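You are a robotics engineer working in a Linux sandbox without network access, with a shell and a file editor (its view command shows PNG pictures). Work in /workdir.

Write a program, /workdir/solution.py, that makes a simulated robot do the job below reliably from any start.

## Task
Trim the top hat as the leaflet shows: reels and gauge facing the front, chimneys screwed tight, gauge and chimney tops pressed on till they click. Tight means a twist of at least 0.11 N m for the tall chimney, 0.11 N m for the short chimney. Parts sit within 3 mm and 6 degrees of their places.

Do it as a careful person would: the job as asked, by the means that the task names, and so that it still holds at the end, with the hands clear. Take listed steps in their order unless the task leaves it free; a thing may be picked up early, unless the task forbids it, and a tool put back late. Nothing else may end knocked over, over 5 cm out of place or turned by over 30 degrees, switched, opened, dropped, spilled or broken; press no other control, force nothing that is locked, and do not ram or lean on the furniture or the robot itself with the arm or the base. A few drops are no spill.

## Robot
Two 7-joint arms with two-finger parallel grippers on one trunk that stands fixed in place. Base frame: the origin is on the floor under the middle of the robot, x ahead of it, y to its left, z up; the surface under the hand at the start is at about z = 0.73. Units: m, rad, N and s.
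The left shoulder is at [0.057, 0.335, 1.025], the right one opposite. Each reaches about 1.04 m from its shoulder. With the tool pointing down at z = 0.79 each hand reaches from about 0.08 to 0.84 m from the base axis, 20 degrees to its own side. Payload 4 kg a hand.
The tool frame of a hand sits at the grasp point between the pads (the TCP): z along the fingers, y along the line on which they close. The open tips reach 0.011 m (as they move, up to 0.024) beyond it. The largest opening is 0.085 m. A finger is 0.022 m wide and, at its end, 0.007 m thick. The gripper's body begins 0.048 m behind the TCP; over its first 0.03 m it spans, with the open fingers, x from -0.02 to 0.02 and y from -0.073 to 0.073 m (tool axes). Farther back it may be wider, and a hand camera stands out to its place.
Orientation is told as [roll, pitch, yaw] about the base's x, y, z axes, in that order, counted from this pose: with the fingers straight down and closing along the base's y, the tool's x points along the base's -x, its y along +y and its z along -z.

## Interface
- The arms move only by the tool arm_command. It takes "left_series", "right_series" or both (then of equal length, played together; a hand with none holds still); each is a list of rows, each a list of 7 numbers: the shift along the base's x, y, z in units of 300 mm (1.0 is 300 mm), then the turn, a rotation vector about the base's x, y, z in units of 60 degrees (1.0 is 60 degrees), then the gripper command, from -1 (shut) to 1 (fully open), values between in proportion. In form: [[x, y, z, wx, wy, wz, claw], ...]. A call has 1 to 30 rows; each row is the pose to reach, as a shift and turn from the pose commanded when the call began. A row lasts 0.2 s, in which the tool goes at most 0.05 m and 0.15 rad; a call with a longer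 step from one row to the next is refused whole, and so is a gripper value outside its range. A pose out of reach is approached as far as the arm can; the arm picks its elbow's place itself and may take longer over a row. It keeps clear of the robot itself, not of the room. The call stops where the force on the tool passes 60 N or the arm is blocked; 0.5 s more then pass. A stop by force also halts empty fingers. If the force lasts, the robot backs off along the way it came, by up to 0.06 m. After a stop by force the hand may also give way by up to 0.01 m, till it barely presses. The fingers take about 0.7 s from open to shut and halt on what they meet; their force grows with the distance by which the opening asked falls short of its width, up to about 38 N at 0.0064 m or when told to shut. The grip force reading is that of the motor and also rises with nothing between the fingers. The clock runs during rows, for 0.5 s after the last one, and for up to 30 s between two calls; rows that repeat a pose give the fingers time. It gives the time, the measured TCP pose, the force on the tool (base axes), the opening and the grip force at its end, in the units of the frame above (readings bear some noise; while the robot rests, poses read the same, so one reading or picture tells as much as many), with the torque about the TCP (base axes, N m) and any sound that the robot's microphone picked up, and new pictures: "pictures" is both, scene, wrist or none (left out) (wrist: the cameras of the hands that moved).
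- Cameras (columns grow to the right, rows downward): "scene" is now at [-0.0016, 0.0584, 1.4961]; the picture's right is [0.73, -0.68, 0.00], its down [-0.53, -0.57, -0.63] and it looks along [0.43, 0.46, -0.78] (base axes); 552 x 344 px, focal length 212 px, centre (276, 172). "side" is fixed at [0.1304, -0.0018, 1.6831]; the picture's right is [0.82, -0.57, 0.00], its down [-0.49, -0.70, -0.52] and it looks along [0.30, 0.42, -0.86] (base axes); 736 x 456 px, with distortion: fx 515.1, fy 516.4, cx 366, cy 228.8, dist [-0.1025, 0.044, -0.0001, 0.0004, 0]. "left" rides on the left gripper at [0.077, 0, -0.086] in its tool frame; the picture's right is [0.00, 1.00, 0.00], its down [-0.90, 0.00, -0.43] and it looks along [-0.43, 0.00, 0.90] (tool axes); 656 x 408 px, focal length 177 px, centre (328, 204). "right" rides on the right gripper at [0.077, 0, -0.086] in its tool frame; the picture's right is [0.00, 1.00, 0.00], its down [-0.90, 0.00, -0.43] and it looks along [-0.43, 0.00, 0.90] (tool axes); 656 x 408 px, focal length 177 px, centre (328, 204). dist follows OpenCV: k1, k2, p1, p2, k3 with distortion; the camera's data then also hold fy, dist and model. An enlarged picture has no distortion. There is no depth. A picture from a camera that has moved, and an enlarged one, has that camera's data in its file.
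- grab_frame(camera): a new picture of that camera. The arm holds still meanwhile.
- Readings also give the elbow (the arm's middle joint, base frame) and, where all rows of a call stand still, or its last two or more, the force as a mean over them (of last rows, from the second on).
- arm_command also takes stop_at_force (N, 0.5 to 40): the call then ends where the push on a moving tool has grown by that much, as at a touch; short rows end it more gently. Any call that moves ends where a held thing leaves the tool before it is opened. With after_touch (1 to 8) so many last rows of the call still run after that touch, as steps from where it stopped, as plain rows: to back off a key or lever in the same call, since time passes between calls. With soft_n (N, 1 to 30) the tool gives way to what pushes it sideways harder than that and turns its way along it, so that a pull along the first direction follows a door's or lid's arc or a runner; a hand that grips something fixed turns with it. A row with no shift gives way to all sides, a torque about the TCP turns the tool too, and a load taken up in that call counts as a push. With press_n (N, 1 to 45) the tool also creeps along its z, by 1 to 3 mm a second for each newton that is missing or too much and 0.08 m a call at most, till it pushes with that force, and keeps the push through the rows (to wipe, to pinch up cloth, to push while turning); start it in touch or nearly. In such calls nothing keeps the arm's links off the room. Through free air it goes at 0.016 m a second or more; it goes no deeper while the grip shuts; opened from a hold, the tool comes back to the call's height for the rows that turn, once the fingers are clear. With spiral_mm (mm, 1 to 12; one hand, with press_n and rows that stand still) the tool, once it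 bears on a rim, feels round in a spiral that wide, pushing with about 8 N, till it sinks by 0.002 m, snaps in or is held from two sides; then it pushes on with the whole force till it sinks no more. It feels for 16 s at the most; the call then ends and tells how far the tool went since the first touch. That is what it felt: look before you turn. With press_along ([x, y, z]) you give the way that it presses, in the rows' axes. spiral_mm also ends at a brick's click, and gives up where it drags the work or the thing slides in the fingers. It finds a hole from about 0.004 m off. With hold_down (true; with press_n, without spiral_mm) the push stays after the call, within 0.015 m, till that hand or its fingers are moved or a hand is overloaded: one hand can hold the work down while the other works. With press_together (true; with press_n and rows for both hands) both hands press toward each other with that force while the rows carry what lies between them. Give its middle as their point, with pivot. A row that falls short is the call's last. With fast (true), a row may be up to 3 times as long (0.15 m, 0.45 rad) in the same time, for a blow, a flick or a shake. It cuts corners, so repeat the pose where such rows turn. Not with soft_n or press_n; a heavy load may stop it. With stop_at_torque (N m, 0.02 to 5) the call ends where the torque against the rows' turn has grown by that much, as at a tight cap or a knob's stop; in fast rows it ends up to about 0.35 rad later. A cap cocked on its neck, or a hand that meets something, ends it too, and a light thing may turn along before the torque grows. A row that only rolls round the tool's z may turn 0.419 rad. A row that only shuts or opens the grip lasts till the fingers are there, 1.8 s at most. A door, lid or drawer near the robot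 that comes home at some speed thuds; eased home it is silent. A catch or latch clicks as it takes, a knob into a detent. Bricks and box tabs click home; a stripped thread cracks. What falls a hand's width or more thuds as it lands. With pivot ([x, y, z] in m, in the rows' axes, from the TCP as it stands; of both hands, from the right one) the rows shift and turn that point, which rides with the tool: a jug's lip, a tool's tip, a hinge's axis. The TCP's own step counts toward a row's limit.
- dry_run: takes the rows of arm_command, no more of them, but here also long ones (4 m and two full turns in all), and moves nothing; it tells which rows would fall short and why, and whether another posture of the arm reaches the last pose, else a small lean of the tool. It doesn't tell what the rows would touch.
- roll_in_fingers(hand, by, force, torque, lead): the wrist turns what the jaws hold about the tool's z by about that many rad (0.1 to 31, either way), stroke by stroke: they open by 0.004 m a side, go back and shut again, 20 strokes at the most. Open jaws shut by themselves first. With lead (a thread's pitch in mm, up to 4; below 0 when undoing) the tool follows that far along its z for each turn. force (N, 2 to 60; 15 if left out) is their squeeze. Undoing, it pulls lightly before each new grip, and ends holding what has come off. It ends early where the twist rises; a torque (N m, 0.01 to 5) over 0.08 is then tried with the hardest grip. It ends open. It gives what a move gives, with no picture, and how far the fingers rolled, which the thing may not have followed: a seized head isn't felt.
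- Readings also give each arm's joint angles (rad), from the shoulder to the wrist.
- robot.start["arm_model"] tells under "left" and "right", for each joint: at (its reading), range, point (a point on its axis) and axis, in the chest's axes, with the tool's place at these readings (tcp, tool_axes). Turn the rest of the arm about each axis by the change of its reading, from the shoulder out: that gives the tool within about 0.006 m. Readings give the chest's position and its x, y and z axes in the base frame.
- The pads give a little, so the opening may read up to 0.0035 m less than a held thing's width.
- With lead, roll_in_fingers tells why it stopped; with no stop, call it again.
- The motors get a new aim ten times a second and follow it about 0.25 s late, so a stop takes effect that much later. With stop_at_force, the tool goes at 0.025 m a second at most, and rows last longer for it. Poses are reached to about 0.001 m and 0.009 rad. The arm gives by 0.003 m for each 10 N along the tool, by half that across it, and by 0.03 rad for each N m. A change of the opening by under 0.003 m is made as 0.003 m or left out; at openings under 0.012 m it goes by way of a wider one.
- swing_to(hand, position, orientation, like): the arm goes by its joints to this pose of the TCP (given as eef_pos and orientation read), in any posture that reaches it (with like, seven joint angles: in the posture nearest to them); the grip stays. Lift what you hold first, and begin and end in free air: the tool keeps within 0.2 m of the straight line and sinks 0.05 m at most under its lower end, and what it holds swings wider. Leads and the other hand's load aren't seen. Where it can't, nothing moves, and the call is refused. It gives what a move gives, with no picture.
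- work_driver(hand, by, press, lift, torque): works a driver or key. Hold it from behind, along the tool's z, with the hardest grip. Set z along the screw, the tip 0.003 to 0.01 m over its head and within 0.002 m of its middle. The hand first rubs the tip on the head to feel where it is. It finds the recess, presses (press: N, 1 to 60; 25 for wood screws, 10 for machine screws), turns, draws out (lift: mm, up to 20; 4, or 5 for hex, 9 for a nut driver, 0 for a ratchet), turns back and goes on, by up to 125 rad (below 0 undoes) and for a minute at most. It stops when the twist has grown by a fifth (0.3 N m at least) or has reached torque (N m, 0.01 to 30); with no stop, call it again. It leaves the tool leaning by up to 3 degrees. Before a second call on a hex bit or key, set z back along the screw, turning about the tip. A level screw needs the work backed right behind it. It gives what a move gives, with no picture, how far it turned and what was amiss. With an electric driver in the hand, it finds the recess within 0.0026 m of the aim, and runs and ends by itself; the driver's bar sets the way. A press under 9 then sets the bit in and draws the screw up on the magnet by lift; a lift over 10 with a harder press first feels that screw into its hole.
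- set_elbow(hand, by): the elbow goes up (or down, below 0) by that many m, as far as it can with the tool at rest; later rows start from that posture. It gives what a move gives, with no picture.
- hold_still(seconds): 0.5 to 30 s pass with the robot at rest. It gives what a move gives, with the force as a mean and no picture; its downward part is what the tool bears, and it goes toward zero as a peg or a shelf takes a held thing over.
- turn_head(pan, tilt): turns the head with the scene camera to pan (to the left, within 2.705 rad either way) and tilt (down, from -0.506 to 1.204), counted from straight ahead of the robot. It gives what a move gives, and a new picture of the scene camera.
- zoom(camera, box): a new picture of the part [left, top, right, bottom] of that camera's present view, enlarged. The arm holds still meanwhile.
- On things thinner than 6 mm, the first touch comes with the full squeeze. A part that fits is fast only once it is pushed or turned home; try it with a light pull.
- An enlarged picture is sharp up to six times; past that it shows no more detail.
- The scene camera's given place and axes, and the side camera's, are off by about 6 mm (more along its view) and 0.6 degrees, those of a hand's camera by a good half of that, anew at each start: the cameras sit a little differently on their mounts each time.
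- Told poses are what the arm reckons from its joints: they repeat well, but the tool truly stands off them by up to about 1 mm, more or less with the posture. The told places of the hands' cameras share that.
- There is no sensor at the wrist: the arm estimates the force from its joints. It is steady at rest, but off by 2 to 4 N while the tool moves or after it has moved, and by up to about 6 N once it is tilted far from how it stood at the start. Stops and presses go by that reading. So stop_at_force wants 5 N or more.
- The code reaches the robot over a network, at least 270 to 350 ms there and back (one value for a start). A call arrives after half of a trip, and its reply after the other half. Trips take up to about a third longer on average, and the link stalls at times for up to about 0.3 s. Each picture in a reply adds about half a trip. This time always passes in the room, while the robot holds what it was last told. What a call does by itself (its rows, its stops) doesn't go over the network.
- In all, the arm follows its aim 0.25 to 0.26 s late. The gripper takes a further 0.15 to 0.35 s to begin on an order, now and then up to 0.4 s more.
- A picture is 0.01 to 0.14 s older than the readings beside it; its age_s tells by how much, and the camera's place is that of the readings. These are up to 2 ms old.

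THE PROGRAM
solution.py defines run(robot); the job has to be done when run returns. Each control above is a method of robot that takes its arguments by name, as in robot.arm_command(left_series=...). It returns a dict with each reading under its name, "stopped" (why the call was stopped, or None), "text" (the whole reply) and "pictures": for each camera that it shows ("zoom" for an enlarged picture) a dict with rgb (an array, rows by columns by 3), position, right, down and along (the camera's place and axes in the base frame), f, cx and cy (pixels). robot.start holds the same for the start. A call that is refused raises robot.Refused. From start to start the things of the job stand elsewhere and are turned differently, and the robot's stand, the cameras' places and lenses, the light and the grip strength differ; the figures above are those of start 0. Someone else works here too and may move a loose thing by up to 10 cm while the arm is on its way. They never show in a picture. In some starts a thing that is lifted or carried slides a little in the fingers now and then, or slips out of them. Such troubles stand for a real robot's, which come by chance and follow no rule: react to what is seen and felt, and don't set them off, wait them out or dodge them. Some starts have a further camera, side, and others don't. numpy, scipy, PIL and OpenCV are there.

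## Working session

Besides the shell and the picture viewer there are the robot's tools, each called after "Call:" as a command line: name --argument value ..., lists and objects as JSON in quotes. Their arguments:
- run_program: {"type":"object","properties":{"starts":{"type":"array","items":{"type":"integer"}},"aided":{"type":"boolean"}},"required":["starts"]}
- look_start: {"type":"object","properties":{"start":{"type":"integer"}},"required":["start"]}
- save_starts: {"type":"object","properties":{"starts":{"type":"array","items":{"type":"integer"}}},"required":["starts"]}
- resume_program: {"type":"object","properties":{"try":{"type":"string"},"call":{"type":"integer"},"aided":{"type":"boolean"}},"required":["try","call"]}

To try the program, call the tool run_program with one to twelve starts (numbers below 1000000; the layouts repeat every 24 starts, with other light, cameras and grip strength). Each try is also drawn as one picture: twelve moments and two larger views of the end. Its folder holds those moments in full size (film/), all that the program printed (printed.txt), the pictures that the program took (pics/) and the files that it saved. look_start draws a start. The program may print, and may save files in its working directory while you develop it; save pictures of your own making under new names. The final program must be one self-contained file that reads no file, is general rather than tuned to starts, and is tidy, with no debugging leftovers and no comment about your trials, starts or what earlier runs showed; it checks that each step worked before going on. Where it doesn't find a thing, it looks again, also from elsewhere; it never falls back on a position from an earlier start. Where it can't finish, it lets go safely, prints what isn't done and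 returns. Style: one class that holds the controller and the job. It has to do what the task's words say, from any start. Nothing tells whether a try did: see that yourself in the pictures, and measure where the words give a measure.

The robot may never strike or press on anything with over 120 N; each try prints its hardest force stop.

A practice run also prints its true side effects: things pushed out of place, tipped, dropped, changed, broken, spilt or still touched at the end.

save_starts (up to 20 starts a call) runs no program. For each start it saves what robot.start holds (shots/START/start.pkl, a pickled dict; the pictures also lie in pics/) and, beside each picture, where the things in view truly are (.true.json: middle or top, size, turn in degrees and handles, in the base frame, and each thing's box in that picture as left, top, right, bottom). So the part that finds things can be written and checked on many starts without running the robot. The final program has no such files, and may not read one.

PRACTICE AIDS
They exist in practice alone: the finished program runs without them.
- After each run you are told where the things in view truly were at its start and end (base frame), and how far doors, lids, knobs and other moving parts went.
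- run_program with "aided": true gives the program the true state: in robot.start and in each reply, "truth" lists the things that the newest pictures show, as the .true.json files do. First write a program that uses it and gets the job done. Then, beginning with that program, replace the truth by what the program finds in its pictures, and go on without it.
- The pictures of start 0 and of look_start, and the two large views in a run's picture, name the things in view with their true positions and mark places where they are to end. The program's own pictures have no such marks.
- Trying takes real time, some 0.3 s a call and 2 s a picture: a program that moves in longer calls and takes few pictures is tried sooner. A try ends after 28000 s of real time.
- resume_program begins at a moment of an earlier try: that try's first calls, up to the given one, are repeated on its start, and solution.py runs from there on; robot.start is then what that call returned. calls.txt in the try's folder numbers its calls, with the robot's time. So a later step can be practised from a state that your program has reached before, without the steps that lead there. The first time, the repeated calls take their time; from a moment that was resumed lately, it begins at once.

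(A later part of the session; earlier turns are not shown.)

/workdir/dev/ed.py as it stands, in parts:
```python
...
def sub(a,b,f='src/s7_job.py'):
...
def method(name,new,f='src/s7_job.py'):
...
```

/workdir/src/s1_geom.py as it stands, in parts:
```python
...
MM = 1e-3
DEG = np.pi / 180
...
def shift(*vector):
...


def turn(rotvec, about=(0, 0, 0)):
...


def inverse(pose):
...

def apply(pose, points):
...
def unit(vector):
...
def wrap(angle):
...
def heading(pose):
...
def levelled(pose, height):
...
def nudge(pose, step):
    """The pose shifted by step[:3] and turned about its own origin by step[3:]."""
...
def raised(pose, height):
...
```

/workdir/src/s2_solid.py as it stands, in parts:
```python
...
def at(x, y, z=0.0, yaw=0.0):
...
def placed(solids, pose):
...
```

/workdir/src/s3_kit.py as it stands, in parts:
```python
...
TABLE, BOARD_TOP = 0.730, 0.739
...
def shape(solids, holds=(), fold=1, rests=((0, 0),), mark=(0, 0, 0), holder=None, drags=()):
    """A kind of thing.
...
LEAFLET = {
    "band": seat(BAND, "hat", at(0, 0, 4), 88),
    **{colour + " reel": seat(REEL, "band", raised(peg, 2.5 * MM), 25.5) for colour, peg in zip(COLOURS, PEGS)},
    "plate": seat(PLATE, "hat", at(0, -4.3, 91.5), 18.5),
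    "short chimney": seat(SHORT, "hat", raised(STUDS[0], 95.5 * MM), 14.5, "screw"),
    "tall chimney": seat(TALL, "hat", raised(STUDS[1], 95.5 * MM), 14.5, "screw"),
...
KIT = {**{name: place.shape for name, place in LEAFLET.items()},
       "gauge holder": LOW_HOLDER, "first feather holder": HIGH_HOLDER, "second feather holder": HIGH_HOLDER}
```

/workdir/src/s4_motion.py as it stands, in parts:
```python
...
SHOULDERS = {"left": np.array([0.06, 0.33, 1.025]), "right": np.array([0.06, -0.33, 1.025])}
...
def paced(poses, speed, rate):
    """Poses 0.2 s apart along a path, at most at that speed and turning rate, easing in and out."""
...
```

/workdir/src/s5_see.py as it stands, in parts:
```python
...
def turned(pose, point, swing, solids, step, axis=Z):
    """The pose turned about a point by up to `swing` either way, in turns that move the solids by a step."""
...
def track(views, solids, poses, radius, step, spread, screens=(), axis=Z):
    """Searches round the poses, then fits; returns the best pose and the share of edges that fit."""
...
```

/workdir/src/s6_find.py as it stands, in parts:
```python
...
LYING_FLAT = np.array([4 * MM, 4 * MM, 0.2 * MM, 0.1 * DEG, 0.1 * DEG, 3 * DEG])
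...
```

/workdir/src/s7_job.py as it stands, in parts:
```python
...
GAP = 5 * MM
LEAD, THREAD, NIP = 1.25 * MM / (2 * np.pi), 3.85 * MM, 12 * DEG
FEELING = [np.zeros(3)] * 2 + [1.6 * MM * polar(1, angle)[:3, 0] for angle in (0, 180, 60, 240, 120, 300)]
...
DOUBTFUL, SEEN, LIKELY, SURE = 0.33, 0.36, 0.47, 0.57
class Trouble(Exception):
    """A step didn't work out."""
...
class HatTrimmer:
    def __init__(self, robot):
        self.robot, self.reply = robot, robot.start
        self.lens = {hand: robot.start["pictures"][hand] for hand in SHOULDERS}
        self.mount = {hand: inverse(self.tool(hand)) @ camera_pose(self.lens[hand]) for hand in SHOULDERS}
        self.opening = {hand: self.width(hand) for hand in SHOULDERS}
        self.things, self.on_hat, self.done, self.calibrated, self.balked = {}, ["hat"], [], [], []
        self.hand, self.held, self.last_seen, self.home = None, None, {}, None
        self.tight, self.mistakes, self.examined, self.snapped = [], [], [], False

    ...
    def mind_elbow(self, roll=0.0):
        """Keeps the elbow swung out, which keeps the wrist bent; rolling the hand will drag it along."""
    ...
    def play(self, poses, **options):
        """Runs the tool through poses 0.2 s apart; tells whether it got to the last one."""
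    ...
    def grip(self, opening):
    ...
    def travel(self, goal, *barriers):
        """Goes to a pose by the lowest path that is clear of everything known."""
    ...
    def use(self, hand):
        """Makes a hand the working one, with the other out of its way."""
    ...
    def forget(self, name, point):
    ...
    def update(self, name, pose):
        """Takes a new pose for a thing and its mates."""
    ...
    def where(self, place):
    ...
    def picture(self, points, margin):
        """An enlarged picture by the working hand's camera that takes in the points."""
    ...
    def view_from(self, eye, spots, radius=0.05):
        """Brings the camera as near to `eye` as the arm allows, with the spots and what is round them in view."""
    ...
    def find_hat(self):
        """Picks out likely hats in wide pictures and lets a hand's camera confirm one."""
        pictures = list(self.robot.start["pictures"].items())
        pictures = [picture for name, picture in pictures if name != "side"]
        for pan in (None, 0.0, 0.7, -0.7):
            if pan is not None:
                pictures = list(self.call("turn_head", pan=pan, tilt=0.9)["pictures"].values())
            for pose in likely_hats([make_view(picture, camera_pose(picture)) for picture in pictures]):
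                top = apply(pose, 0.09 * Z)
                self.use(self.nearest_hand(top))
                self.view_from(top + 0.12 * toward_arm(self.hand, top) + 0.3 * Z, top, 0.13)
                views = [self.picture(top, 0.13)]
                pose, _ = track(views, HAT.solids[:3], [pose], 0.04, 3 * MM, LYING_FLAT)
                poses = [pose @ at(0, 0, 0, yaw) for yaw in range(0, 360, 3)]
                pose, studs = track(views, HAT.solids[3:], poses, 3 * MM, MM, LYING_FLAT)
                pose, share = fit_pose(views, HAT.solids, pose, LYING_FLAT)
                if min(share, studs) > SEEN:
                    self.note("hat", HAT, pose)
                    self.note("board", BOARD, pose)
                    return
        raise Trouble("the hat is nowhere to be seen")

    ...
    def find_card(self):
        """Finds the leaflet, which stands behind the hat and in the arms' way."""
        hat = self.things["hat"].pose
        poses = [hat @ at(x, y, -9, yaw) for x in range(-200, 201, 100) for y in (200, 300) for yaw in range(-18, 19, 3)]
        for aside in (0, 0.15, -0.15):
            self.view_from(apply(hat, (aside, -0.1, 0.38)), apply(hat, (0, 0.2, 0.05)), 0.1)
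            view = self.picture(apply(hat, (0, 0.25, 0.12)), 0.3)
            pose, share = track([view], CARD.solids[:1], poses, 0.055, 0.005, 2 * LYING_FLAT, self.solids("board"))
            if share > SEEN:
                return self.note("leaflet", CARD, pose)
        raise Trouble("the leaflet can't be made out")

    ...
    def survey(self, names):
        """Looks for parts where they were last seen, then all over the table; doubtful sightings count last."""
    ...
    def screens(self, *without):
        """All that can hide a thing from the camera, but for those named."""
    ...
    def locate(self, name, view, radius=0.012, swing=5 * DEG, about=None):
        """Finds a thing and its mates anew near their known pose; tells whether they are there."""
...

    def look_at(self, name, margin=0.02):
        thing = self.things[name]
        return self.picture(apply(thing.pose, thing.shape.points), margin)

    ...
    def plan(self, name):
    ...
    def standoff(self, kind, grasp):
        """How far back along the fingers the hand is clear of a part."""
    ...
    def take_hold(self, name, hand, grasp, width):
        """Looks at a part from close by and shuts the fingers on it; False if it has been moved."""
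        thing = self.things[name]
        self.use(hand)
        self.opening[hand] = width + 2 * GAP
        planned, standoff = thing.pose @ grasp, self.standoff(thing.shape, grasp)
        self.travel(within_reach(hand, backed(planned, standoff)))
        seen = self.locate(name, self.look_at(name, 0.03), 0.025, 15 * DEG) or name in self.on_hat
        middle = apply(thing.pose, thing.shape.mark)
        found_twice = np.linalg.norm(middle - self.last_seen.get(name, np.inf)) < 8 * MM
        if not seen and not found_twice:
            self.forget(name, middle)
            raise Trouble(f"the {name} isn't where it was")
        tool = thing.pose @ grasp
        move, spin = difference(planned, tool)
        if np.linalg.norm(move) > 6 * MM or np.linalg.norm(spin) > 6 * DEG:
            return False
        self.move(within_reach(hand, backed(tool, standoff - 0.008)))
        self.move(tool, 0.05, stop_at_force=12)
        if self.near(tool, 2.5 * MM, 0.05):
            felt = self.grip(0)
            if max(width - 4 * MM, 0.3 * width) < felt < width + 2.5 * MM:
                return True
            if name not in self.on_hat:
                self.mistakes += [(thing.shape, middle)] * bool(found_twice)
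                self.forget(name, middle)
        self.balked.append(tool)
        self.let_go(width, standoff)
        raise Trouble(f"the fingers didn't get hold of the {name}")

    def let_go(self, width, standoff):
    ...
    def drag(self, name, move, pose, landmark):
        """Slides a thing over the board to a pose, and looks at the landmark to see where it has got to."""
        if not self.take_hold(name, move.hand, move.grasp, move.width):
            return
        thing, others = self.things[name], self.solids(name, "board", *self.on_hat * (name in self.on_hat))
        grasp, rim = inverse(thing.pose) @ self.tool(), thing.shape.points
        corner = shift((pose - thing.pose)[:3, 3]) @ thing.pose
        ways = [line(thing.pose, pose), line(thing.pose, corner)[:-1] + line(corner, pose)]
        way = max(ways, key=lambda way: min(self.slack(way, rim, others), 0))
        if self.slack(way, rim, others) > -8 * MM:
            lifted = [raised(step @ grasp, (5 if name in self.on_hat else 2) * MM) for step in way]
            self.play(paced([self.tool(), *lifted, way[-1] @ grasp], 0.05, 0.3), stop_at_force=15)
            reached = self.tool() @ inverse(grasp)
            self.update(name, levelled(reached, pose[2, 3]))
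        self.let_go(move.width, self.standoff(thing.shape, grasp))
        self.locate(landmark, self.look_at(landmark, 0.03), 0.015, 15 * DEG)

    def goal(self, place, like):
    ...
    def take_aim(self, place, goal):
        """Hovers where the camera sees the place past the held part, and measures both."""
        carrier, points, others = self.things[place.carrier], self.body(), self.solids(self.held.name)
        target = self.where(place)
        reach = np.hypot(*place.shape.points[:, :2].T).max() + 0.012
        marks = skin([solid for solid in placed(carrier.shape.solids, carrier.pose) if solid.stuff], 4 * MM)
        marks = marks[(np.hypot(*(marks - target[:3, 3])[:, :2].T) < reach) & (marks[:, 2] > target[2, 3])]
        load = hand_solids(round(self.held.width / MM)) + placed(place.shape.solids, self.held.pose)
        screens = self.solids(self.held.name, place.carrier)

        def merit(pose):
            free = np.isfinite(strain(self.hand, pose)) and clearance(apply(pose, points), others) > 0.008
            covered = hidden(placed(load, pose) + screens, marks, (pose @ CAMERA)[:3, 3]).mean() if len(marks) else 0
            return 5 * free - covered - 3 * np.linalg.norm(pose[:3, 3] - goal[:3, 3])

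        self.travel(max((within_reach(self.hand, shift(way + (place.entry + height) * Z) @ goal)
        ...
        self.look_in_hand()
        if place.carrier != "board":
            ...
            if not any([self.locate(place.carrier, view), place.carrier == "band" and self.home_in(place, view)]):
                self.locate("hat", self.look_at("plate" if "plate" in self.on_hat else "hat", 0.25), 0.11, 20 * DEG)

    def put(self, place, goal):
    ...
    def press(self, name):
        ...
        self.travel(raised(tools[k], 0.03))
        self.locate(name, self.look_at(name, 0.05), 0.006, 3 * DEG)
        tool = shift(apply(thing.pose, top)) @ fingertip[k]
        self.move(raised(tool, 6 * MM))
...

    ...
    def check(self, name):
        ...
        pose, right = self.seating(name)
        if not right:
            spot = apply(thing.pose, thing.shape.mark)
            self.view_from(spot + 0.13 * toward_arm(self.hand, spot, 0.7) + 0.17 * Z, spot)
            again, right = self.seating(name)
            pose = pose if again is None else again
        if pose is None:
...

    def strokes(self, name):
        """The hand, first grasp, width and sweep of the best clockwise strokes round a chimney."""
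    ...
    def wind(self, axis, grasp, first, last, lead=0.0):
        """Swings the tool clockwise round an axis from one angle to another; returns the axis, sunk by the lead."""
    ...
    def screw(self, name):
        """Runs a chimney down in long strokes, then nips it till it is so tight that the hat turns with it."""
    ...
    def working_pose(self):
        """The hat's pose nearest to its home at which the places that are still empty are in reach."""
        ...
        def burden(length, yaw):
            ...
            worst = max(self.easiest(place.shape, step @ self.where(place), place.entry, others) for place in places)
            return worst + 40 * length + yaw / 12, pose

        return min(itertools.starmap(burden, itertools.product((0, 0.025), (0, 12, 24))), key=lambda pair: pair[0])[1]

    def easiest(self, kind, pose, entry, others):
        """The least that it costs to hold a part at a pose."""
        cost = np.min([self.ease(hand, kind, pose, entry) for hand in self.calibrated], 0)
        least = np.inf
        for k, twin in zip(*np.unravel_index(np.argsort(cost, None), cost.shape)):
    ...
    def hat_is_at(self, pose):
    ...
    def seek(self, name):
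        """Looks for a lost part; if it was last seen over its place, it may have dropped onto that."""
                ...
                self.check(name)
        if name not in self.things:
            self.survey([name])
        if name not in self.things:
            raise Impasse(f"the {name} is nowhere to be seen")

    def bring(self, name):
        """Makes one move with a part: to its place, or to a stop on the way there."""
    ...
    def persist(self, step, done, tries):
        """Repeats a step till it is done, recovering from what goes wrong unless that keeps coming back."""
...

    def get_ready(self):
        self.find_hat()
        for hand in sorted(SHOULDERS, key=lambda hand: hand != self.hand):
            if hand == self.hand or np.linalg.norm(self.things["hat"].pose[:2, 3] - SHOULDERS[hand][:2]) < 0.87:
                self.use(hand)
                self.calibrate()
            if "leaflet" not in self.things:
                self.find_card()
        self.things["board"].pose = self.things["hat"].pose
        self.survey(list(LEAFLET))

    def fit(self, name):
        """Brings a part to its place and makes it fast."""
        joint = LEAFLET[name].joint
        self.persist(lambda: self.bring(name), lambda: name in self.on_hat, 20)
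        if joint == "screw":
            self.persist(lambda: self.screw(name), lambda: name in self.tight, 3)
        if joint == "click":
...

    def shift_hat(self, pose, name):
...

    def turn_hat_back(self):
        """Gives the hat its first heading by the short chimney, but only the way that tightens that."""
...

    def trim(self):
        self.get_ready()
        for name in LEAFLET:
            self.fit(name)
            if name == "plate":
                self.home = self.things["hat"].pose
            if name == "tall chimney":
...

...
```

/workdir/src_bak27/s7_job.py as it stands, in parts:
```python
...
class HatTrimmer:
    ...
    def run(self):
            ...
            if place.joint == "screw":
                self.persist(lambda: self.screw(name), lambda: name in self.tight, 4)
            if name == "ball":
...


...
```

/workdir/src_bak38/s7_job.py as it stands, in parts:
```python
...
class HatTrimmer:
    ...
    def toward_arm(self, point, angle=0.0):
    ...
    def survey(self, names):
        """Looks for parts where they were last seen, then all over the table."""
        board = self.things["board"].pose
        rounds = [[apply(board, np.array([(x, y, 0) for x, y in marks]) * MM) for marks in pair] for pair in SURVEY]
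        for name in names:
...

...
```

```bash
cd /workdir; grep -h "twists" runs/04[01]*/log.txt runs/039*/log.txt | cut -c1-170; grep -h "twists" runs/032_start[01]/log.txt | cut -c1-520; cat runs/035_start2/printed.txt | cut -c1-300 | head -20; grep -n "roll_in_fingers" -B12 -A25 src_bak41/s7_job.py | sed -n 1,70p
```

```text
[458|893]   twists 0 0.04! lean 15 TRUE in hat [ 34  16 118] foot 95 yaw -17 tilt 0 hat -137.0
[531|1070]   twists 0 0.02! lean 30 TRUE in hat [-34  16 129] foot 95 yaw 71 tilt 0 hat -139.0
[287|733]   twists 0 0.31 0.04! lean 15 TRUE in hat [ 34  16 118] foot 95 yaw -18 tilt 0 hat -137.0
[370|924]   twists 0 0.02! lean 30 TRUE in hat [-34  16 129] foot 95 yaw 40 tilt 0 hat -138.0
[209|551]   twists 0 0.61 0.61 0.04! lean 0 TRUE in hat [ 33  16 118] foot 95 yaw 11 tilt 0 hat -92.0
[261|720]   twists 0 0.61 0.61 0.49! lean 0 TRUE in hat [-34  15 129] foot 95 yaw -12 tilt 0 hat -93.0
[250|600]   twists 0 0.00! lean 30 TRUE in hat [ 34  16 118] foot 95 yaw 156 tilt 0 hat -144.0
[336|812]   twists 0 0.02! lean 30 TRUE in hat [-34  16 129] foot 95 yaw 46 tilt 0 hat -145.0
[265|781]   twists 0 0.31 0.31 0.04! lean 16 TRUE in hat [ 35  16 118] foot 95 yaw -24 tilt 0 hat -138.0
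[328|946]   twists 0 0.02! lean 30 TRUE in hat [-34  16 129] foot 95 yaw 90 tilt 0 hat -141.0
[204|517]   twists 0 0.61 0.61 0.04! lean 0 TRUE in hat [ 35  16 118] foot 95 yaw -6 tilt 0 hat -91.0
[256|684]   twists 0 0.61 0.61 0.33! lean 0 TRUE in hat [-35  16 129] foot 95 yaw -16 tilt 0 hat -95.0
[225|626]   twists 0 0.61 0.33! lean 0 TRUE in hat [ 34  16 118] foot 95 yaw 46 tilt 0 hat -91.0
[277|791]   twists 0 0.61 0.61 0.04! lean 0 TRUE in hat [-34  16 129] foot 95 yaw 24 tilt 0 hat -93.0
[278|628]   twists 0 0.31 0.30 0.04! lean 15 TRUE in hat [ 34  16 118] foot 95 yaw -162 tilt 0 hat -139.0
[346|792]   twists 0 0.00! lean 30 TRUE in hat [-35  16 129] foot 95 yaw 73 tilt 0 hat -142.0
[222|561]   twists 0 0.61 0.33! lean 0 TRUE in hat [ 34  16 118] foot 95 yaw 46 tilt 0 hat -91.0
[274|726]   twists 0 0.61 0.61 0.04! lean 0 TRUE in hat [-35  16 129] foot 95 yaw 22 tilt 0 hat -92.0
[263|541]   twists 0.58:0.01 1.17:-0.02 1.75:0.01 2.33:-0.03 2.92:0.01 2.96:0.05 3.00:0.07 3.04:0.07 3.08:0.04 3.12:0.13 3.17:0.01 3.21:-0.12 3.25:-0.01 3.29:0.01 3.33:-0.07 3.37:0.03 3.42:0.09 3.46:0.06 3.50:-0.02 3.54:0.21 3.58:0.09 3.62:-0.08 3.67:-0.02 3.71:0.01 3.75:-0.13 lean 0 TRUE in hat [ 34.   15.5 118. ] foot 95 yaw -47 tilt 0 hat -99.0
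[273|560]   twists 3.79:0.30 lean 0 TRUE in hat [ 33.4  16.7 118. ] foot 95 yaw -50 tilt 0 hat -101.0
[283|579]   twists 3.83:-0.01 lean 0 TRUE in hat [ 33.3  16.3 118. ] foot 95 yaw -65 tilt 0 hat -102.0
[281|610]   twists 0.58:0.07 1.17:-0.01 1.75:-0.05 2.33:0.01 2.92:0.02 2.96:-0.05 3.00:-0.03 3.04:0.10 3.08:0.05 3.12:-0.18 3.17:0.03 3.21:-0.09 3.25:0.11 3.29:0.12 3.33:0.02 3.37:-0.08 3.42:0.06 3.46:0.28 3.50:0.30 lean 0 TRUE in hat [ 34.   16.7 118. ] foot 95 yaw 140 tilt 0 hat -104.0
[374|821]   twists 0.58:0.04 1.17:0.03 1.75:-0.11 2.33:0.01 2.92:-0.00 2.96:-0.02 3.00:-0.05 3.04:0.12 3.08:-0.01 3.12:-0.05 3.17:0.14 3.21:0.09 3.25:-0.07 3.29:-0.06 3.33:0.06 3.37:-0.13 3.42:0.02 3.46:0.28 lean 0 TRUE in hat [-34.6  16.1 128. ] foot 94 yaw -81 tilt 0 hat -110.0
resumed from /workdir/runs/032_start2/state_185_3541.pkl 354.5
start t366 hat -135.0 [0.743, 0.105, 0.794] 0 rel 36.0 0.861 | yaw 45.1 roll 0.1 [0.7254 0.0662 0.8677] j7 -1.44 F [0.8, -3.3, 0.7] Mz 0.06 34.3 lean 15 sweep 135
own 0.38 t380 hat -135.0 [0.742, 0.105, 0.794] 0 rel 261.0 0.86 | yaw 45.2 roll -0.4 [0.7259 0.0669 0.8671] j7 -1.44 F [-1.4, 0.1, -0.4] Mz -0.13 34.0 
own 0.75 t393 hat -136.0 [0.741, 0.103, 0.794] 0 rel 135.0 0.86 | yaw 45.2 roll 0.3 [0.7261 0.0662 0.8671] j7 -1.45 F [-0.3, -3.2, -0.7] Mz 0.08 34.0 
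own 1.12 t406 hat -136.0 [0.741, 0.104, 0.794] 0 rel 356.0 0.859 | yaw 45.2 roll -0.2 [0.7266 0.0688 0.8658] j7 -1.42 F [-3.3, -0.5, 2.2] Mz 0.06 34.5 
own 1.50 t419 hat -136.0 [0.742, 0.106, 0.794] 0 rel 219.0 0.859 | yaw 45.2 roll -0.1 [0.7242 0.0672 0.8665] j7 -1.44 F [-2.9, 1.1, 1.3] Mz 0.15 33.4 
own 1.88 t432 hat -136.0 [0.743, 0.105, 0.794] 0 rel 85.0 0.858 | yaw 45.4 roll -0.1 [0.7256 0.066  0.8653] j7 -1.44 F [0.8, -1.8, -0.4] Mz 0.14 34.0 
own 2.25 t444 hat -136.0 [0.742, 0.104, 0.794] 0 rel 315.0 0.858 | yaw 45.4 roll 0.2 [0.7253 0.0664 0.8651] j7 -1.45 F [-1.0, -0.2, 0.5] Mz -0.16 33.3 
own 2.62 t457 hat -136.0 [0.742, 0.104, 0.794] 0 rel 173.0 0.857 | yaw 45.0 roll -0.1 [0.7252 0.0661 0.8652] j7 -1.43 F [-1.5, 0.8, 0.7] Mz -0.02 33.4 
own 2.75 t465 hat -136.0 [0.742, 0.104, 0.794] 0 rel 127.0 0.857 | yaw 44.9 roll 0.1 [0.725  0.0661 0.8643] j7 -1.43 F [0.4, -2.9, 0.5] Mz -0.1 33.5 
roll 0.30 0.14 t477 hat -136.0 [0.742, 0.104, 0.794] 0 rel 113.0 0.857 | yaw -31.0 roll -2.2 [0.7248 0.0722 0.8639] j7 -0.18 F [0.9, -1.6, 0.4] Mz 0.08 0.1 [0.297, 1, None]
roll 0.30 0.14 t485 hat -136.0 [0.742, 0.104, 0.794] 0 rel 88.0 0.857 | yaw -31.3 roll -2.4 [0.7251 0.0712 0.864 ] j7 -0.14 F [-0.3, -1.1, -0.2] Mz -0.01 0.1 [0.297, 1, None]
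roll 0.30 0.14 t493 hat -136.0 [0.742, 0.104, 0.794] 0 rel 72.0 0.857 | yaw -30.9 roll -1.9 [0.7247 0.0708 0.864 ] j7 -0.10 F [-1.1, 0.2, -0.1] Mz 0.13 0.1 [0.297, 1, None]
roll 0.30 0.14 t500 hat -136.0 [0.742, 0.104, 0.794] 0 rel 52.0 0.857 | yaw -30.9 roll -2.5 [0.7241 0.0712 0.8646] j7 -0.09 F [0.8, -0.3, 1.3] Mz 0.21 0.0 [0.297, 1, None]
roll 0.30 0.14 t508 hat -136.0 [0.742, 0.104, 0.794] 0 rel 37.0 0.857 | yaw -31.4 roll -2.4 [0.7253 0.0706 0.864 ] j7 -0.04 F [0.1, 0.2, -0.2] Mz -0.01 0.1 [0.297, 1, None]
roll 0.30 0.14 t522 hat -136.0 [0.742, 0.103, 0.794] 0 rel 24.0 0.857 | yaw -22.0 roll 0.3 [0.7243 0.0704 0.8644] j7 -0.18 F [-0.5, -0.5, 1.3] Mz 0.1 0.2 [0.035, 2, 'the twist at the wrist rose to the torque asked for']
roll 0.30 0.14 t536 hat -136.0 [0.742, 0.103, 0.794] 0 rel 24.0 0.857 | yaw -22.4 roll -0.3 [0.7244 0.0695 0.8644] j7 -0.18 F [-0.9, -1.5, 1.4] Mz -0.04 0.1 [0.017, 2, 'the twist at the wrist rose to the torque asked for']
roll 0.30 0.14 t550 hat -136.0 [0.741, 0.102, 0.794] 0 rel 31.0 0.857 | yaw -14.2 roll 1.3 [0.7249 0.0684 0.8647] j7 -0.30 F [-0.4, -1.2, -1.4] Mz 0.2 0.1 [0.035, 2, 'the twist at the wrist rose to the torque asked for']
747-        """Swings the tool clockwise round a chimney from one angle to another, while the chimney sinks."""
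748-        thing = self.things[name]
749-        path = [raised(thing.pose, -sink * share) @ turn(-Z * (first + (last - first) * share)) @ grasp
750-                for share in np.linspace(0, 1, int(abs(last - first) / 0.1) + 2)]
751-        self.play(paced(path, 0.2, 0.66))
752-        thing.pose = raised(thing.pose, -sink)
753-
754-    def roll_tight(self, tool, sweep):
755-        """Rolls a chimney on till the wrist meets the twist; the more the tool leans, the shorter the rolls."""
756-        roll = min(0.08 / max(np.hypot(*tool[:2, 2]), 0.13), sweep)
757-        for _ in range(int(8 / roll)):
758-            self.move(tool @ turn(-Z * roll / 2))
759:            reply = self.call("roll_in_fingers", hand=self.hand, by=float(roll), force=20, torque=TWIST, lead=PITCH / MM)
760-            if "twist" in str(reply["stopped"]):
761-                return True
762-        return False
763-
764-    def screw(self, name):
765-        """Runs a chimney nearly down in long strokes, rolls it tight and gives it a last nip."""
766-        thing, lead = self.things[name], PITCH / (2 * np.pi)
767-        hand, grasp, width, sweep = self.strokes(name)
768-        if not self.take_hold(name, hand, grasp, width):
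769-            return
770-        while True:
771-            left = (thing.pose - self.where(LEAFLET[name]))[2, 3] / lead - np.pi / 2
772-            angle = np.clip(left, 0, sweep)
773-            self.wind(name, grasp, 0, angle, lead * angle)
774-            self.grip(width + 2 * GAP)
775-            if left < sweep + 0.1:
776-                break
777-            self.wind(name, grasp, angle, 0)
778-            self.mind_elbow(angle / 2)
779-            self.grip(0)
780-        self.wind(name, grasp, angle, sweep / 2, lead * np.pi / 2 * (left > 0))
781-        if self.roll_tight(self.tool(), sweep):
782-            self.tight.append(name)
783-            self.move(thing.pose @ turn(-Z * (sweep - NIP) / 2) @ grasp)
784-            self.grip(0)
```

```bash
cd /workdir; grep -n "HEADROOM" src/s[1-6]*.py; sed -n '/^def fit_edges/,/^def imprint/p' src/s5_see.py | head -130; sed -n 274,279p src/s7_job.py; grep -c "locate v[0-9]* hat " runs/04[12]*/log.txt; grep -h "locate.* False" runs/04[12]*/log.txt | cut -c1-140; cat dev/mock.py
```

```text
src/s6_find.py:10:HEADROOM = box((-2000, 2000), (-2000, 2000), (0, 865))
def fit_edges(views, solids, model, spread, screens=(), reaches=REACHES):
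    """Finds the parameters with which the solids' edges lie on the pictures' edges.

    model(parameters) gives the solids' pose and each view's camera; `spread` is how far each
    parameter is likely to be from zero. Returns the parameters and the share of edges that fit.
    """
    spread, x = np.array(spread), np.zeros(len(spread))
    share = 0.0
    for reach in reaches:
        pose, cameras = model(x * spread)
        matches = []
        for k, camera in enumerate(cameras):
            view = Record(**{**vars(views[k]), "camera": camera})
            points, pixels, normals = seen_edges(view, solids, pose, 4, screens)
            keep = inside(view, pixels, 2 * reach + 3)
            keep[keep] = view.gradient[np.int32(pixels[keep, 1]), np.int32(pixels[keep, 0]), 2] > 0
            if keep.sum() >= 12:
                offset, quality = match_edges(view, pixels[keep], normals[keep], reach)
                goal = pixels[keep] + offset[:, None] * normals[keep]
                matches.append((k, apply(inverse(pose), points[keep]), goal, normals[keep], quality))
        if not matches:
            return x * spread, 0.0
        quality = np.concatenate([match[-1] for match in matches])

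        def misfit(x):
            pose, cameras = model(x * spread)
            return np.concatenate([np.sum((project(views[k], apply(pose, points), cameras[k]) - goal) * normals, 1)
                                   for k, points, goal, normals, _ in matches])

        error = misfit(x)
        slope = np.column_stack([(misfit(x + 1e-3 * e) - error) * 1e3 for e in np.eye(len(x))])
        step = np.zeros(len(x))
        for _ in range(6):
            weight = 0.15 * quality / (1 + ((error + slope @ step) / (0.6 * reach)) ** 2) ** 2
            step = -np.linalg.solve(slope.T @ (slope * weight[:, None]) + np.eye(len(x)),
                                    slope.T @ (weight * error) + x)
        x = x + step
        share = np.mean(np.sqrt(quality) * np.exp(-0.5 * (misfit(x) / 1.3) ** 2))
    return x * spread, share


def fit_pose(views, solids, pose, spread, screens=(), reaches=REACHES):
    """Refines a pose; `spread` is the doubt about its shift and its turn. Views may disagree by a little."""
    views = [reduced(view, apply(pose, solids[-1].middle), 0.45 * MM) for view in views]

    def model(x):
        slips = np.reshape(x[6:], (-1, 2)) if len(views) > 1 else [(0, 0)]
        return nudge(pose, x[:6]), [view.camera @ shift(*slip, 0) for view, slip in zip(views, slips)]

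    spread = [*spread, *[0.6 * MM] * (2 * len(views) * (len(views) > 1))]
    step, share = fit_edges(views, solids, model, spread, screens, reaches)
    return nudge(pose, step[:6]), share


def grid(radius, step, axis=Z):
    """Offsets that fill a square across the axis."""
    marks = np.arange(-int(radius / step), int(radius / step) + 1) * step
    return np.stack(np.meshgrid(marks, marks), -1).reshape(-1, 2) @ np.eye(3)[axis == 0]


def search(views, solids, poses, offsets, step, screens=()):
    """How well the pictures' grain runs along the solids' edges, for each pose shifted by each offset."""
    total, count = np.zeros((2, len(poses), len(offsets)))
    for view in views:
        view = reduced(view, apply(poses[0], solids[-1].middle), step / 1.7)
        moves = np.float32(offsets @ view.camera[:3, :3])[:, None]
        for k, pose in enumerate(poses):
            points, _, normals = seen_edges(view, solids, pose, 3, screens)
            if len(points):
                q = np.float32(apply(inverse(view.camera), points)) + moves
                pixels = q[..., :2] * (view.f / np.maximum(q[..., 2:], 1e-3)) + np.float32(view.centre)
                total[k] += sample(view.grain, pixels).reshape(len(offsets), -1) @ np.float32(doubled(normals)).ravel()
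                count[k] += inside(view, pixels, 0).sum(1)
    return total / (count + 0.25 * count.max() + 10)


def turned(pose, point, swing, solids, step, axis=Z):
    """The pose turned about a point by up to `swing` either way, in turns that move the solids by a step."""
    arm = max(np.linalg.norm(np.cross(apply(pose, s.middle) - point, axis)) + 0.7 * s.size for s in solids)
    count = int(swing * arm / (1.5 * step) + 0.5)
    return [turn(axis * swing * k / max(count, 1), point) @ pose for k in range(-count, count + 1)]


def track(views, solids, poses, radius, step, spread, screens=(), axis=Z):
    """Searches round the poses, then fits; returns the best pose and the share of edges that fit."""
    offsets = grid(radius, step, axis)
    scores = search(views, solids, poses, offsets, step, screens) - 0.03 * np.linalg.norm(offsets, axis=1) / radius
    which, where = np.unravel_index(np.argmax(scores), scores.shape)
    return fit_pose(views, solids, shift(offsets[where]) @ poses[which], spread, screens)


def imprint(view, kind, pose):
                                [*LYING_FLAT, *[4 * MM] * 3, *[0.5 * DEG] * 3], reaches=(20, 14, 9, 6, 4, 2.5, 1.5, 1.5))
        if len(views) > 1 and share > SEEN:
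            self.mount[self.hand] = nudge(mount, step[6:])
            self.update("hat", nudge(hat, step[:6]))
            self.calibrated.append(self.hand)

runs/041_start52/log.txt:9
runs/041_start53/log.txt:8
runs/041_start54/log.txt:8
runs/041_start59/log.txt:8
runs/042_start73/log.txt:8
runs/042_start74/log.txt:8
runs/042_start76/log.txt:9
runs/042_start79/log.txt:9
[95|269]   locate v41 yellow reel False 0.04 0.04 moved [0. 0. 0.] 0.0 err d(-36.5 61.2 0.1) tilt 0/0
[449|1044]   locate v113 band False 0.32 0.32 moved [0. 0. 0.] 0.0 err d(-2.9 -1.2 0.1) tilt 0/0 dyaw 0.0
[455|1055]   locate v115 band False 0.32 0.31 moved [0. 0. 0.] 0.0 err d(-0.2 1.5 0.1) tilt 0/0 dyaw -0.3
[134|464]   locate v58 blue reel False 0.11 0.13 moved [0. 0. 0.] 0.0 err d(-34.2 67.0 0.0) tilt 0/0
[410|879]   locate v109 gauge False 0.13 0.18 moved [0. 0. 0.] 0.0 err d(-56.9 -55.8 0.1) tilt 0/5 dyaw -9.2
[568|1415]   locate v184 plate False 0.06 0.14 moved [0. 0. 0.] 0.0 err d(-29.7 -35.1 0.1) tilt 0/0 dyaw -2.0
[595|1464]   locate v188 right feather False 0.16 0.07 moved [0. 0. 0.] 0.0 err d(-0.5 -1.3 0.1) tilt 0/0 dyaw -2.3
[332|760]   locate v122 plate False 0.08 0.18 moved [0. 0. 0.] 0.0 err d(28.7 11.9 0.8) tilt 0/0 dyaw 11.8 yaws [-129.0, 102.0, -90.0]
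[334|763]   locate v123 plate False 0.15 0.13 moved [0. 0. 0.] 0.0 err d(28.7 11.9 0.8) tilt 0/0 dyaw 11.8 yaws [-129.0, 102.0, -90.0]
[336|766]   locate v124 plate False 0.15 0.18 moved [0. 0. 0.] 0.0 err d(28.7 11.9 0.8) tilt 0/0 dyaw 11.8 yaws [-129.0, 102.0, -90.0]
[338|769]   locate v125 plate False 0.07 0.26 moved [0. 0. 0.] 0.0 err d(28.7 11.9 0.8) tilt 0/0 dyaw 11.8 yaws [-129.0, 102.0, -90.0]
[344|778]   locate v128 plate False 0.36 0.36 moved [0. 0. 0.] 0.0 err d(-4.8 -0.4 0.8) tilt 0/0 dyaw 33.8 yaws [-129.0, 102.0, -90.0]
[369|822]   locate v139 hat False 0.34 0.34 moved [0. 0. 0.] 0.0 err d(-2.0 1.4 0.8) tilt 0/0 dyaw 25.4
exec(open('/workdir/dev/lib.py').read()); exec(open('/workdir/dev/truth.py').read())
class R:
    class Refused(Exception): pass
CARDAT={0:(1,185),1:(-8,185),2:(3,176),3:(14,194),4:(-16,189),5:(13,186),6:(9,170),7:(-6,179),8:(7,176),9:(-54,192),10:(-25,200),11:(8,185)}
def from_truth(t,kind,name):
    c=np.array(t['centre'])
    if t['tilt']<15:
        p=flat_pose(*c[:2],t['foot_top_z'][0] if t['tilt']<1 else 0.739,t['yaw']*DEG)
        return p@at(0,14.8)@at(0,0,0,BYAW) if name=='band' else p
    rest=min(kind.rests,key=lambda r:abs(tilt(r)/DEG-t['tilt']))
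    return flat_pose(*c[:2],0.73 if c[2]<0.745 and name=='cone' else 0.739,t['yaw']*DEG+YAW)@rest
class Mock(HatTrimmer):
    def __init__(s,n):
        r=R(); r.start=pickle.load(open(f'shots/{n}/start.pkl','rb')); super().__init__(r); s.reply=dict(r.start); s.clock=0; s.pics=0; s.log=[]; s.n=n
        s.T=[]
        for f in glob.glob(f'shots/{n}/pics/*.true.json'):
            T=json.load(open(f)); T=T if isinstance(T,list) else T['things']
            s.T+=[t for t in T if not any(t['centre']==o['centre'] for o in s.T)]
        s.want=0; s.first=True
    def call(s,name,**a):
        s.reply['stopped']=None
        if name=='arm_command':
            rows=np.array(a[s.hand+'_series']); T0=s.tool(); prev=T0
            for r in rows:
                T=nudge(T0,np.r_[r[:3]*0.3,r[3:6]*60*DEG]); d,w=difference(prev,T); prev=T
                assert np.linalg.norm(d)<0.05 and np.linalg.norm(w)<0.15,(d,w)
                st=arm_state(s.hand,T)
                if s.things and (st[0]>0.733 or st[0]<0.24 or st[1]>2.1 or abs(st[2])>2.95) and not(s.log and s.log[-1][0]=='!'): s.log.append('!reach%s'%np.round(st,3))
            s.clock+=0.2*len(rows)+0.85
            s.reply[s.hand+'_eef_pos']=T[:3,3]; s.reply[s.hand+'_orientation']=Rotation.from_matrix((T@FINGERS_DOWN)[:3,:3]).as_euler('xyz')
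            s.reply[s.hand+'_gripper_width']=s.opening[s.hand] or s.want
            j=[0]*7; j[6]=arm_state(s.hand,T)[2]*(1 if s.hand=='left' else -1); j[1]=1; s.reply[s.hand+'_joint angles']=j; s.reply['text']='click'
        return s.reply
    def swivel(s): return SWIVEL
    def well_posed(s): return True
    def working_pose(s):
        t0=time.time(); p=super().working_pose(); d,w=difference(s.home,p); s.log.append('hat %.0f %.0f %.0fs'%(np.linalg.norm(d)*1e3,w[2]/DEG,time.time()-t0)); return p
    def picture(s,*a): s.pics+=1; return Record()
    def locate(s,name,view,radius=0,swing=0,about=None):
        if about is not None and swing>15*DEG:
            s.nips=getattr(s,'nips',0)+1
            if s.nips%6==0: s.update('hat',turn(-Z*float(os.environ.get('TURN',18))*DEG,about)@s.things['hat'].pose)
        return True
    def home_in(s,*a): return True
    def slide_hat(s,pose,name):
        t0=time.time(); super().slide_hat(pose,name); s.log.append('slid:%s %.0f'%(s.hand[0],np.arccos(min(1,-s.tool()[2,2]))/DEG))
    def look_in_hand(s): s.pics+=1
    def take_hold(s,name,hand,grasp,width): s.want=width; return super().take_hold(name,hand,grasp,width)
    def press(s,name):
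        s.snapped=True; super().press(name); s.log.append('press:%s %.0f'%(s.hand[0],np.arccos(min(1,-s.tool()[2,2]))/DEG))
    def check(s,name):
        s.on_hat.append(name); s.pics+=1
        if LEAFLET[name].joint=='screw': s.things[name].pose=raised(s.things[name].pose,THREAD)
        if name==STOP: raise SystemExit
    def get_ready(s):
        t=true_of(s.T,'hat'); H=flat_pose(*t['centre'][:2],BOARD_TOP,t['yaw']*DEG); top=apply(H,0.09*Z)
        s.use(s.nearest_hand(top)); s.view_from(top+0.12*toward_arm(s.hand,top)+0.3*Z,top)
        s.note('hat',HAT,H); s.note('board',BOARD,H); s.note('leaflet',CARD,H@at(*CARDAT.get(s.n,(0,185)),-9))
        s.calibrated=[h for h in SHOULDERS if h==s.hand or np.linalg.norm(H[:2,3]-SHOULDERS[h][:2])<0.87]
        F=[t for t in s.T if 'feather' in t['name']]
        for name,p in LEAFLET.items():
            t=F.pop() if 'feather' in name else true_of(s.T,name)
            s.note(name,p.shape,from_truth(t,p.shape,name))
            if p.shape.holder and t['tilt']<5:
                s.things[name].entry=p.shape.holder.solids[0].z[1]; s.note(s.missing(p.shape.holder)[0],p.shape.holder,s.things[name].pose)
        if 'gauge holder' not in s.things: s.note('gauge holder',LOW_HOLDER,H@at(180,120))
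    def travel(s,goal,*b):
        t0=time.time(); super().travel(goal,*b)
        if time.time()-t0>2: s.log.append('travel %.0fs'%(time.time()-t0))
    def plan(s,name):
        t0=time.time(); m=super().plan(name); lean=lambda T:np.arccos(min(1,-T[2,2]))/DEG; P=s.things[name].pose@m.grasp
        s.log.append('%s:%s %.0f/%.0f%s%s%s'%(name[:3]+name[-1],m.hand[0],lean(P),lean(m.goal),'v'*bool(min(P[2,0],m.goal[2,0])<-0.1),'' if m.place is LEAFLET[name] else '(stop w%.0f)'%(m.width*1e3),' %.0fs'%(time.time()-t0) if time.time()-t0>1.5 else '')); return m
    def strokes(s,name):
        t0=time.time(); r=super().strokes(name); s.log.append('screw:%s %.0f sw%.0f %.0fs'%(r[0][0],np.arccos(min(1,-r[1][2,2]))/DEG,r[3]/DEG,time.time()-t0)); return r
YAW=0; BYAW=0; STOP=None
_i=Trouble.__init__
def _l(self,*a): _i(self,*a); print('   trouble',*a)
Trouble.__init__=_l
def mock(n):
    m=Mock(n); t0=time.time()
    try: m.trim(); m.park()
    except Trouble as e: m.log.append('FAIL '+str(e))
    except SystemExit: pass
    print(n,'cpu %.0f sim %.0f pics %d'%(time.time()-t0,m.clock,m.pics),', '.join(m.log),flush=True)
if __name__=='__main__':
  if sys.argv[1]=='band':
    STOP='band'
    for n in map(int,sys.argv[2:]):
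        for BYAW in (0,90,180,270): mock(n)
  else:
    for n in map(int,sys.argv[1:]): mock(n)
```

```bash
cd /workdir; cp -r src src_bak43; cat > /tmp/e1.py <<'EOF'
exec(open('/workdir/dev/ed.py').read())
sub('''LEAD, THREAD, NIP = 1.25 * MM / (2 * np.pi), 3.85 * MM, 12 * DEG''','''LEAD, THREAD, NIP, BEARING = 1.25 * MM / (2 * np.pi), 3.85 * MM, 12 * DEG, 1.5 * MM''')
method('wind','''    def wind(self, axis, by, sink=0.0):
        """Swings the tool clockwise round an upright axis."""
        shares = np.linspace(0, 1, int(abs(by) / 0.1) + 2)
        self.play(paced([raised(turn(-Z * by * k, axis[:3, 3]) @ self.tool(), -sink * k) for k in shares], 0.2, 0.66))
''')
method('screw','''    def screw(self, name):
        """Runs a chimney down in long strokes, then nips it tight.

        The hand bears down on it, so the hat turns along, or the fingers slip over the nut's
        corners, only at a twist well above the one that is asked for.
        """
        thing = self.things[name]
        hand, grasp, width, sweep = self.strokes(name)
        if not self.take_hold(name, hand, grasp, width):
            return
        axis, angle, headings, widths = thing.pose, 0.0, [], [self.width()]
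        thing.pose = self.where(LEAFLET[name])
        run_down = (axis - thing.pose)[2, 3] / LEAD
        count = int(np.ceil(run_down / sweep - 0.01))
        for nips, by in enumerate([run_down / max(count, 1)] * count + [NIP] * 24, 1 - count):
            if angle + by > sweep + DEG:
                self.grip(width + 2 * GAP)
                self.wind(axis, -angle)
                self.mind_elbow(angle / 2)
                self.move(axis @ grasp)
                angle, widths = 0.0, [self.grip(0)]
            self.wind(axis, by, LEAD * by + BEARING * (angle == 0))
            axis, angle, widths = raised(axis, -LEAD * by), angle + by, [*widths, self.width()]
            if abs(widths[-1] - width) > 4 * MM:
                break
            if nips >= 0:
                self.locate("plate", self.look_at("plate", 0.05), 0.006, 20 * DEG, axis[:3, 3])
                headings.append(heading(self.things["hat"].pose))
                followed = wrap(headings[-3:][0] - headings[-1]) > NIP / 2
                slipped = nips > 4 and widths[-1] - min(widths) > 0.9 * MM
                if followed or slipped:
                    self.tight.append(name)
                    break
        self.let_go(width, self.standoff(thing.shape, grasp))
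        if not self.locate("plate", self.look_at("plate", 0.05), 0.008, 10 * DEG, axis[:3, 3]):
            self.review()
        if name not in self.tight:
            raise Trouble(f"the {name} doesn't get tight")
''')
sub('''    def look_at(self, name, margin=0.02):''','''    def look_down(self, spot, margin):
        self.view_from(spot + 0.12 * toward_arm(self.hand, spot) + 0.3 * Z, spot, 0.13)
        return self.picture(spot, margin)

    def review(self):
        """Finds the hat anew, and the board if that has gone with it; tells whether the hat has been moved."""
        hat, board = self.things["hat"].pose, self.things["board"].pose
        self.locate("hat", self.look_down(apply(hat, 0.09 * Z), 0.22), 0.11, 30 * DEG)
        if self.hat_is_at(hat):
            return False
        step, self.settled = self.things["hat"].pose @ inverse(hat), False
        loose = [name for name in self.things if name in KIT and name not in (*self.on_hat, self.held and self.held.name)]
        if loose:
            solids = placed(self.solids(*(set(self.things) - set(loose))), inverse(board))
            spot = np.median([self.things[name].pose[:3, 3] for name in loose], 0)
            view = self.look_down((spot + apply(step, spot)) / 2, 0.22)
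            (_, stayed), (pose, went) = (
                track([view], solids, turned(pose, pose[:3, 3], 2 * DEG, solids, 2 * MM), 6 * MM, 2 * MM, LYING_FLAT,
                      self.screens(*loose)) for pose in (board, step @ board))
            if went > stayed:
                step = levelled(pose, BOARD_TOP) @ inverse(board)
                for name in ("board", *loose):
                    self.things[name].pose = step @ self.things[name].pose
                self.home = step @ self.home
        return True

    def rule_out_move(self):
        """For when a thing isn't seen at its place: makes sure that the hat is still at its own."""
        tool = self.tool()
        if self.review():
            raise Trouble("the hat has been moved")
        self.travel(tool)

    def look_at(self, name, margin=0.02):''')
sub('''                self.view_from(top + 0.12 * toward_arm(self.hand, top) + 0.3 * Z, top, 0.13)
                views = [self.picture(top, 0.13)]
''','''                views = [self.look_down(top, 0.13)]
''')
sub('''        seen = self.locate(name, self.look_at(name, 0.03), 0.025, 15 * DEG) or name in self.on_hat
        middle = apply(thing.pose, thing.shape.mark)
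        found_twice = np.linalg.norm(middle - self.last_seen.get(name, np.inf)) < 8 * MM
        if not seen and not found_twice:
            self.forget(name, middle)
            raise Trouble(f"the {name} isn't where it was")
''','''        seen = self.locate(name, self.look_at(name, 0.03), 0.012 if thing.entry else 0.025, 15 * DEG)
        middle = apply(thing.pose, thing.shape.mark)
        found_twice = np.linalg.norm(middle - self.last_seen.get(name, np.inf)) < 8 * MM
        if not seen and not found_twice:
            self.rule_out_move()
            if name not in self.on_hat:
                self.forget(name, middle)
                raise Trouble(f"the {name} isn't where it was")
''')
sub('''                self.locate("hat", self.look_at("plate" if "plate" in self.on_hat else "hat", 0.25), 0.11, 20 * DEG)
''','''                self.rule_out_move()
''')
sub('''        self.locate(name, self.look_at(name, 0.05), 0.006, 3 * DEG)
        tool = shift''','''        if not self.locate(name, self.look_at(name, 0.05), 0.006, 3 * DEG):
            self.rule_out_move()
        tool = shift''')
sub('''        if not right:
            spot = apply(thing.pose, thing.shape.mark)
''','''        if not right:
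            if self.review():
                thing.pose = self.where(LEAFLET[name])
            spot = apply(thing.pose, thing.shape.mark)
''')
sub('''        self.locate(landmark, self.look_at(landmark, 0.03), 0.015, 15 * DEG)
''','''        if not self.locate(landmark, self.look_at(landmark, 0.03), 0.015, 15 * DEG) and name in self.on_hat:
            self.review()
''')
sub('''        if len(views) > 1 and share > SEEN:
            self.mount[self.hand] = nudge(mount, step[6:])
            self.update("hat", nudge(hat, step[:6]))
            self.calibrated.append(self.hand)
''','''        if len(views) < 2 or share < SEEN:
            self.review()
            raise Trouble("the hand's camera can't be calibrated")
        self.mount[self.hand] = nudge(mount, step[6:])
        self.update("hat", nudge(hat, step[:6]))
        self.calibrated.append(self.hand)
''')
method('get_ready','''    def get_ready(self):
        self.find_hat()
        for hand in sorted(SHOULDERS, key=lambda hand: hand != self.hand):
            if hand == self.hand or np.linalg.norm(self.things["hat"].pose[:2, 3] - SHOULDERS[hand][:2]) < 0.87:
                self.use(hand)
                with contextlib.suppress(Trouble):
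                    self.persist(self.calibrate, lambda: hand in self.calibrated, 2)
            if "leaflet" not in self.things:
                self.find_card()
        if not self.calibrated:
            raise Trouble("neither hand's camera can be calibrated")
        self.home = self.things["hat"].pose
        if self.hat_is_at(self.things["board"].pose):
            self.things["board"].pose = self.home
        self.survey(list(LEAFLET))
''')
sub('''        hat = self.things["hat"].pose
        poses = [hat @ at(x, y, -9, yaw)''','''        board = self.things["board"].pose
        poses = [board @ at(x, y, -9, yaw)''')
sub('''            self.view_from(apply(hat, (aside, -0.1, 0.38)), apply(hat, (0, 0.2, 0.05)), 0.1)
            view = self.picture(apply(hat, (0, 0.25, 0.12)), 0.3)''','''            self.view_from(apply(board, (aside, -0.1, 0.38)), apply(board, (0, 0.2, 0.05)), 0.1)
            view = self.picture(apply(board, (0, 0.25, 0.12)), 0.3)''')
sub('''        if name not in self.things:
            return self.seek(name)
        move = self.plan(name)''','''        if name not in self.things:
            return self.seek(name)
        if not self.settled and "tall chimney" in self.tight:
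            self.shift_hat(self.working_pose(), "short chimney" if "gauge" in self.on_hat else "plate")
            self.settled = True
        move = self.plan(name)''')
sub('''            return worst + 40 * length + yaw / 12, pose

        return min(itertools.starmap(burden, itertools.product((0, 0.025), (0, 12, 24))), key=lambda pair: pair[0])[1]
''','''            return worst + 40 * length + yaw / 12, pose

        for lengths in ((0, 0.025), (0.05, 0.075, 0.1)):
            least, pose = min(itertools.starmap(burden, itertools.product(lengths, (0, 12, 24))), key=lambda pair: pair[0])
            if np.isfinite(least):
                return pose
        return hat
''')
method('turn_hat_back','''    def put_hat_back(self):
        """Brings the hat near its home by the short chimney, turning it only the way that tightens that."""
        hat, chimney = self.things["hat"].pose, self.things["short chimney"].pose
        pose = turn(Z * min(wrap(heading(self.home) - heading(hat)), 0), chimney[:3, 3]) @ hat
        way = (self.home - pose)[:3, 3]
        self.shift_hat(shift(unit(way) * max(np.linalg.norm(way) - 0.03, 0)) @ pose, "short chimney")
''')
method('trim','''    def trim(self):
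        self.get_ready()
        for name in LEAFLET:
            self.fit(name)
        self.put_hat_back()
''')
sub('''            self.persist(lambda: self.screw(name), lambda: name in self.tight, 3)''','''            self.persist(lambda: self.screw(name), lambda: name in self.tight, 4)''')
sub('''        self.tight, self.mistakes, self.examined, self.snapped = [], [], [], False''','''        self.tight, self.mistakes, self.examined, self.snapped, self.settled = [], [], [], False, False''')
EOF
python3 /tmp/e1.py; grep -n "self.home" src/s7_job.py; cat dev/ed.py
```

```text
25:        self.hand, self.held, self.last_seen, self.home = None, None, {}, None
467:                self.home = step @ self.home
692:            if not any([self.locate(place.carrier, view), place.carrier == "band" and self.home_in(place, view)]):
853:            pose = shift(way * length) @ self.home @ at(0, 0, 0, yaw)
974:        self.home = self.things["hat"].pose
976:            self.things["board"].pose = self.home
996:        pose = turn(Z * min(wrap(heading(self.home) - heading(hat)), 0), chimney[:3, 3]) @ hat
997:        way = (self.home - pose)[:3, 3]
import re
def sub(a,b,f='src/s7_job.py'):
    s=open(f).read(); assert s.count(a)==1,(s.count(a),a); open(f,'w').write(s.replace(a,b))
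def method(name,new,f='src/s7_job.py'):
    s=open(f).read(); m=re.search(r'^    def %s\(.*?\n\n(?=    def |    # -----|\ndef )'%name,s,re.S|re.M); assert m,name
    open(f,'w').write(s[:m.start()]+(new.strip('\n')+'\n\n' if new else '')+s[m.end():])
def func(name,new,f):
    s=open(f).read()+'\0'; m=re.search(r'^def %s\(.*?(\n\n\n|\n*\0)'%name,s,re.S|re.M); assert m,name
    open(f,'w').write((s[:m.start()]+(new.strip('\n')+'\n\n\n' if new else '')+s[m.end():]).rstrip('\0'))
```

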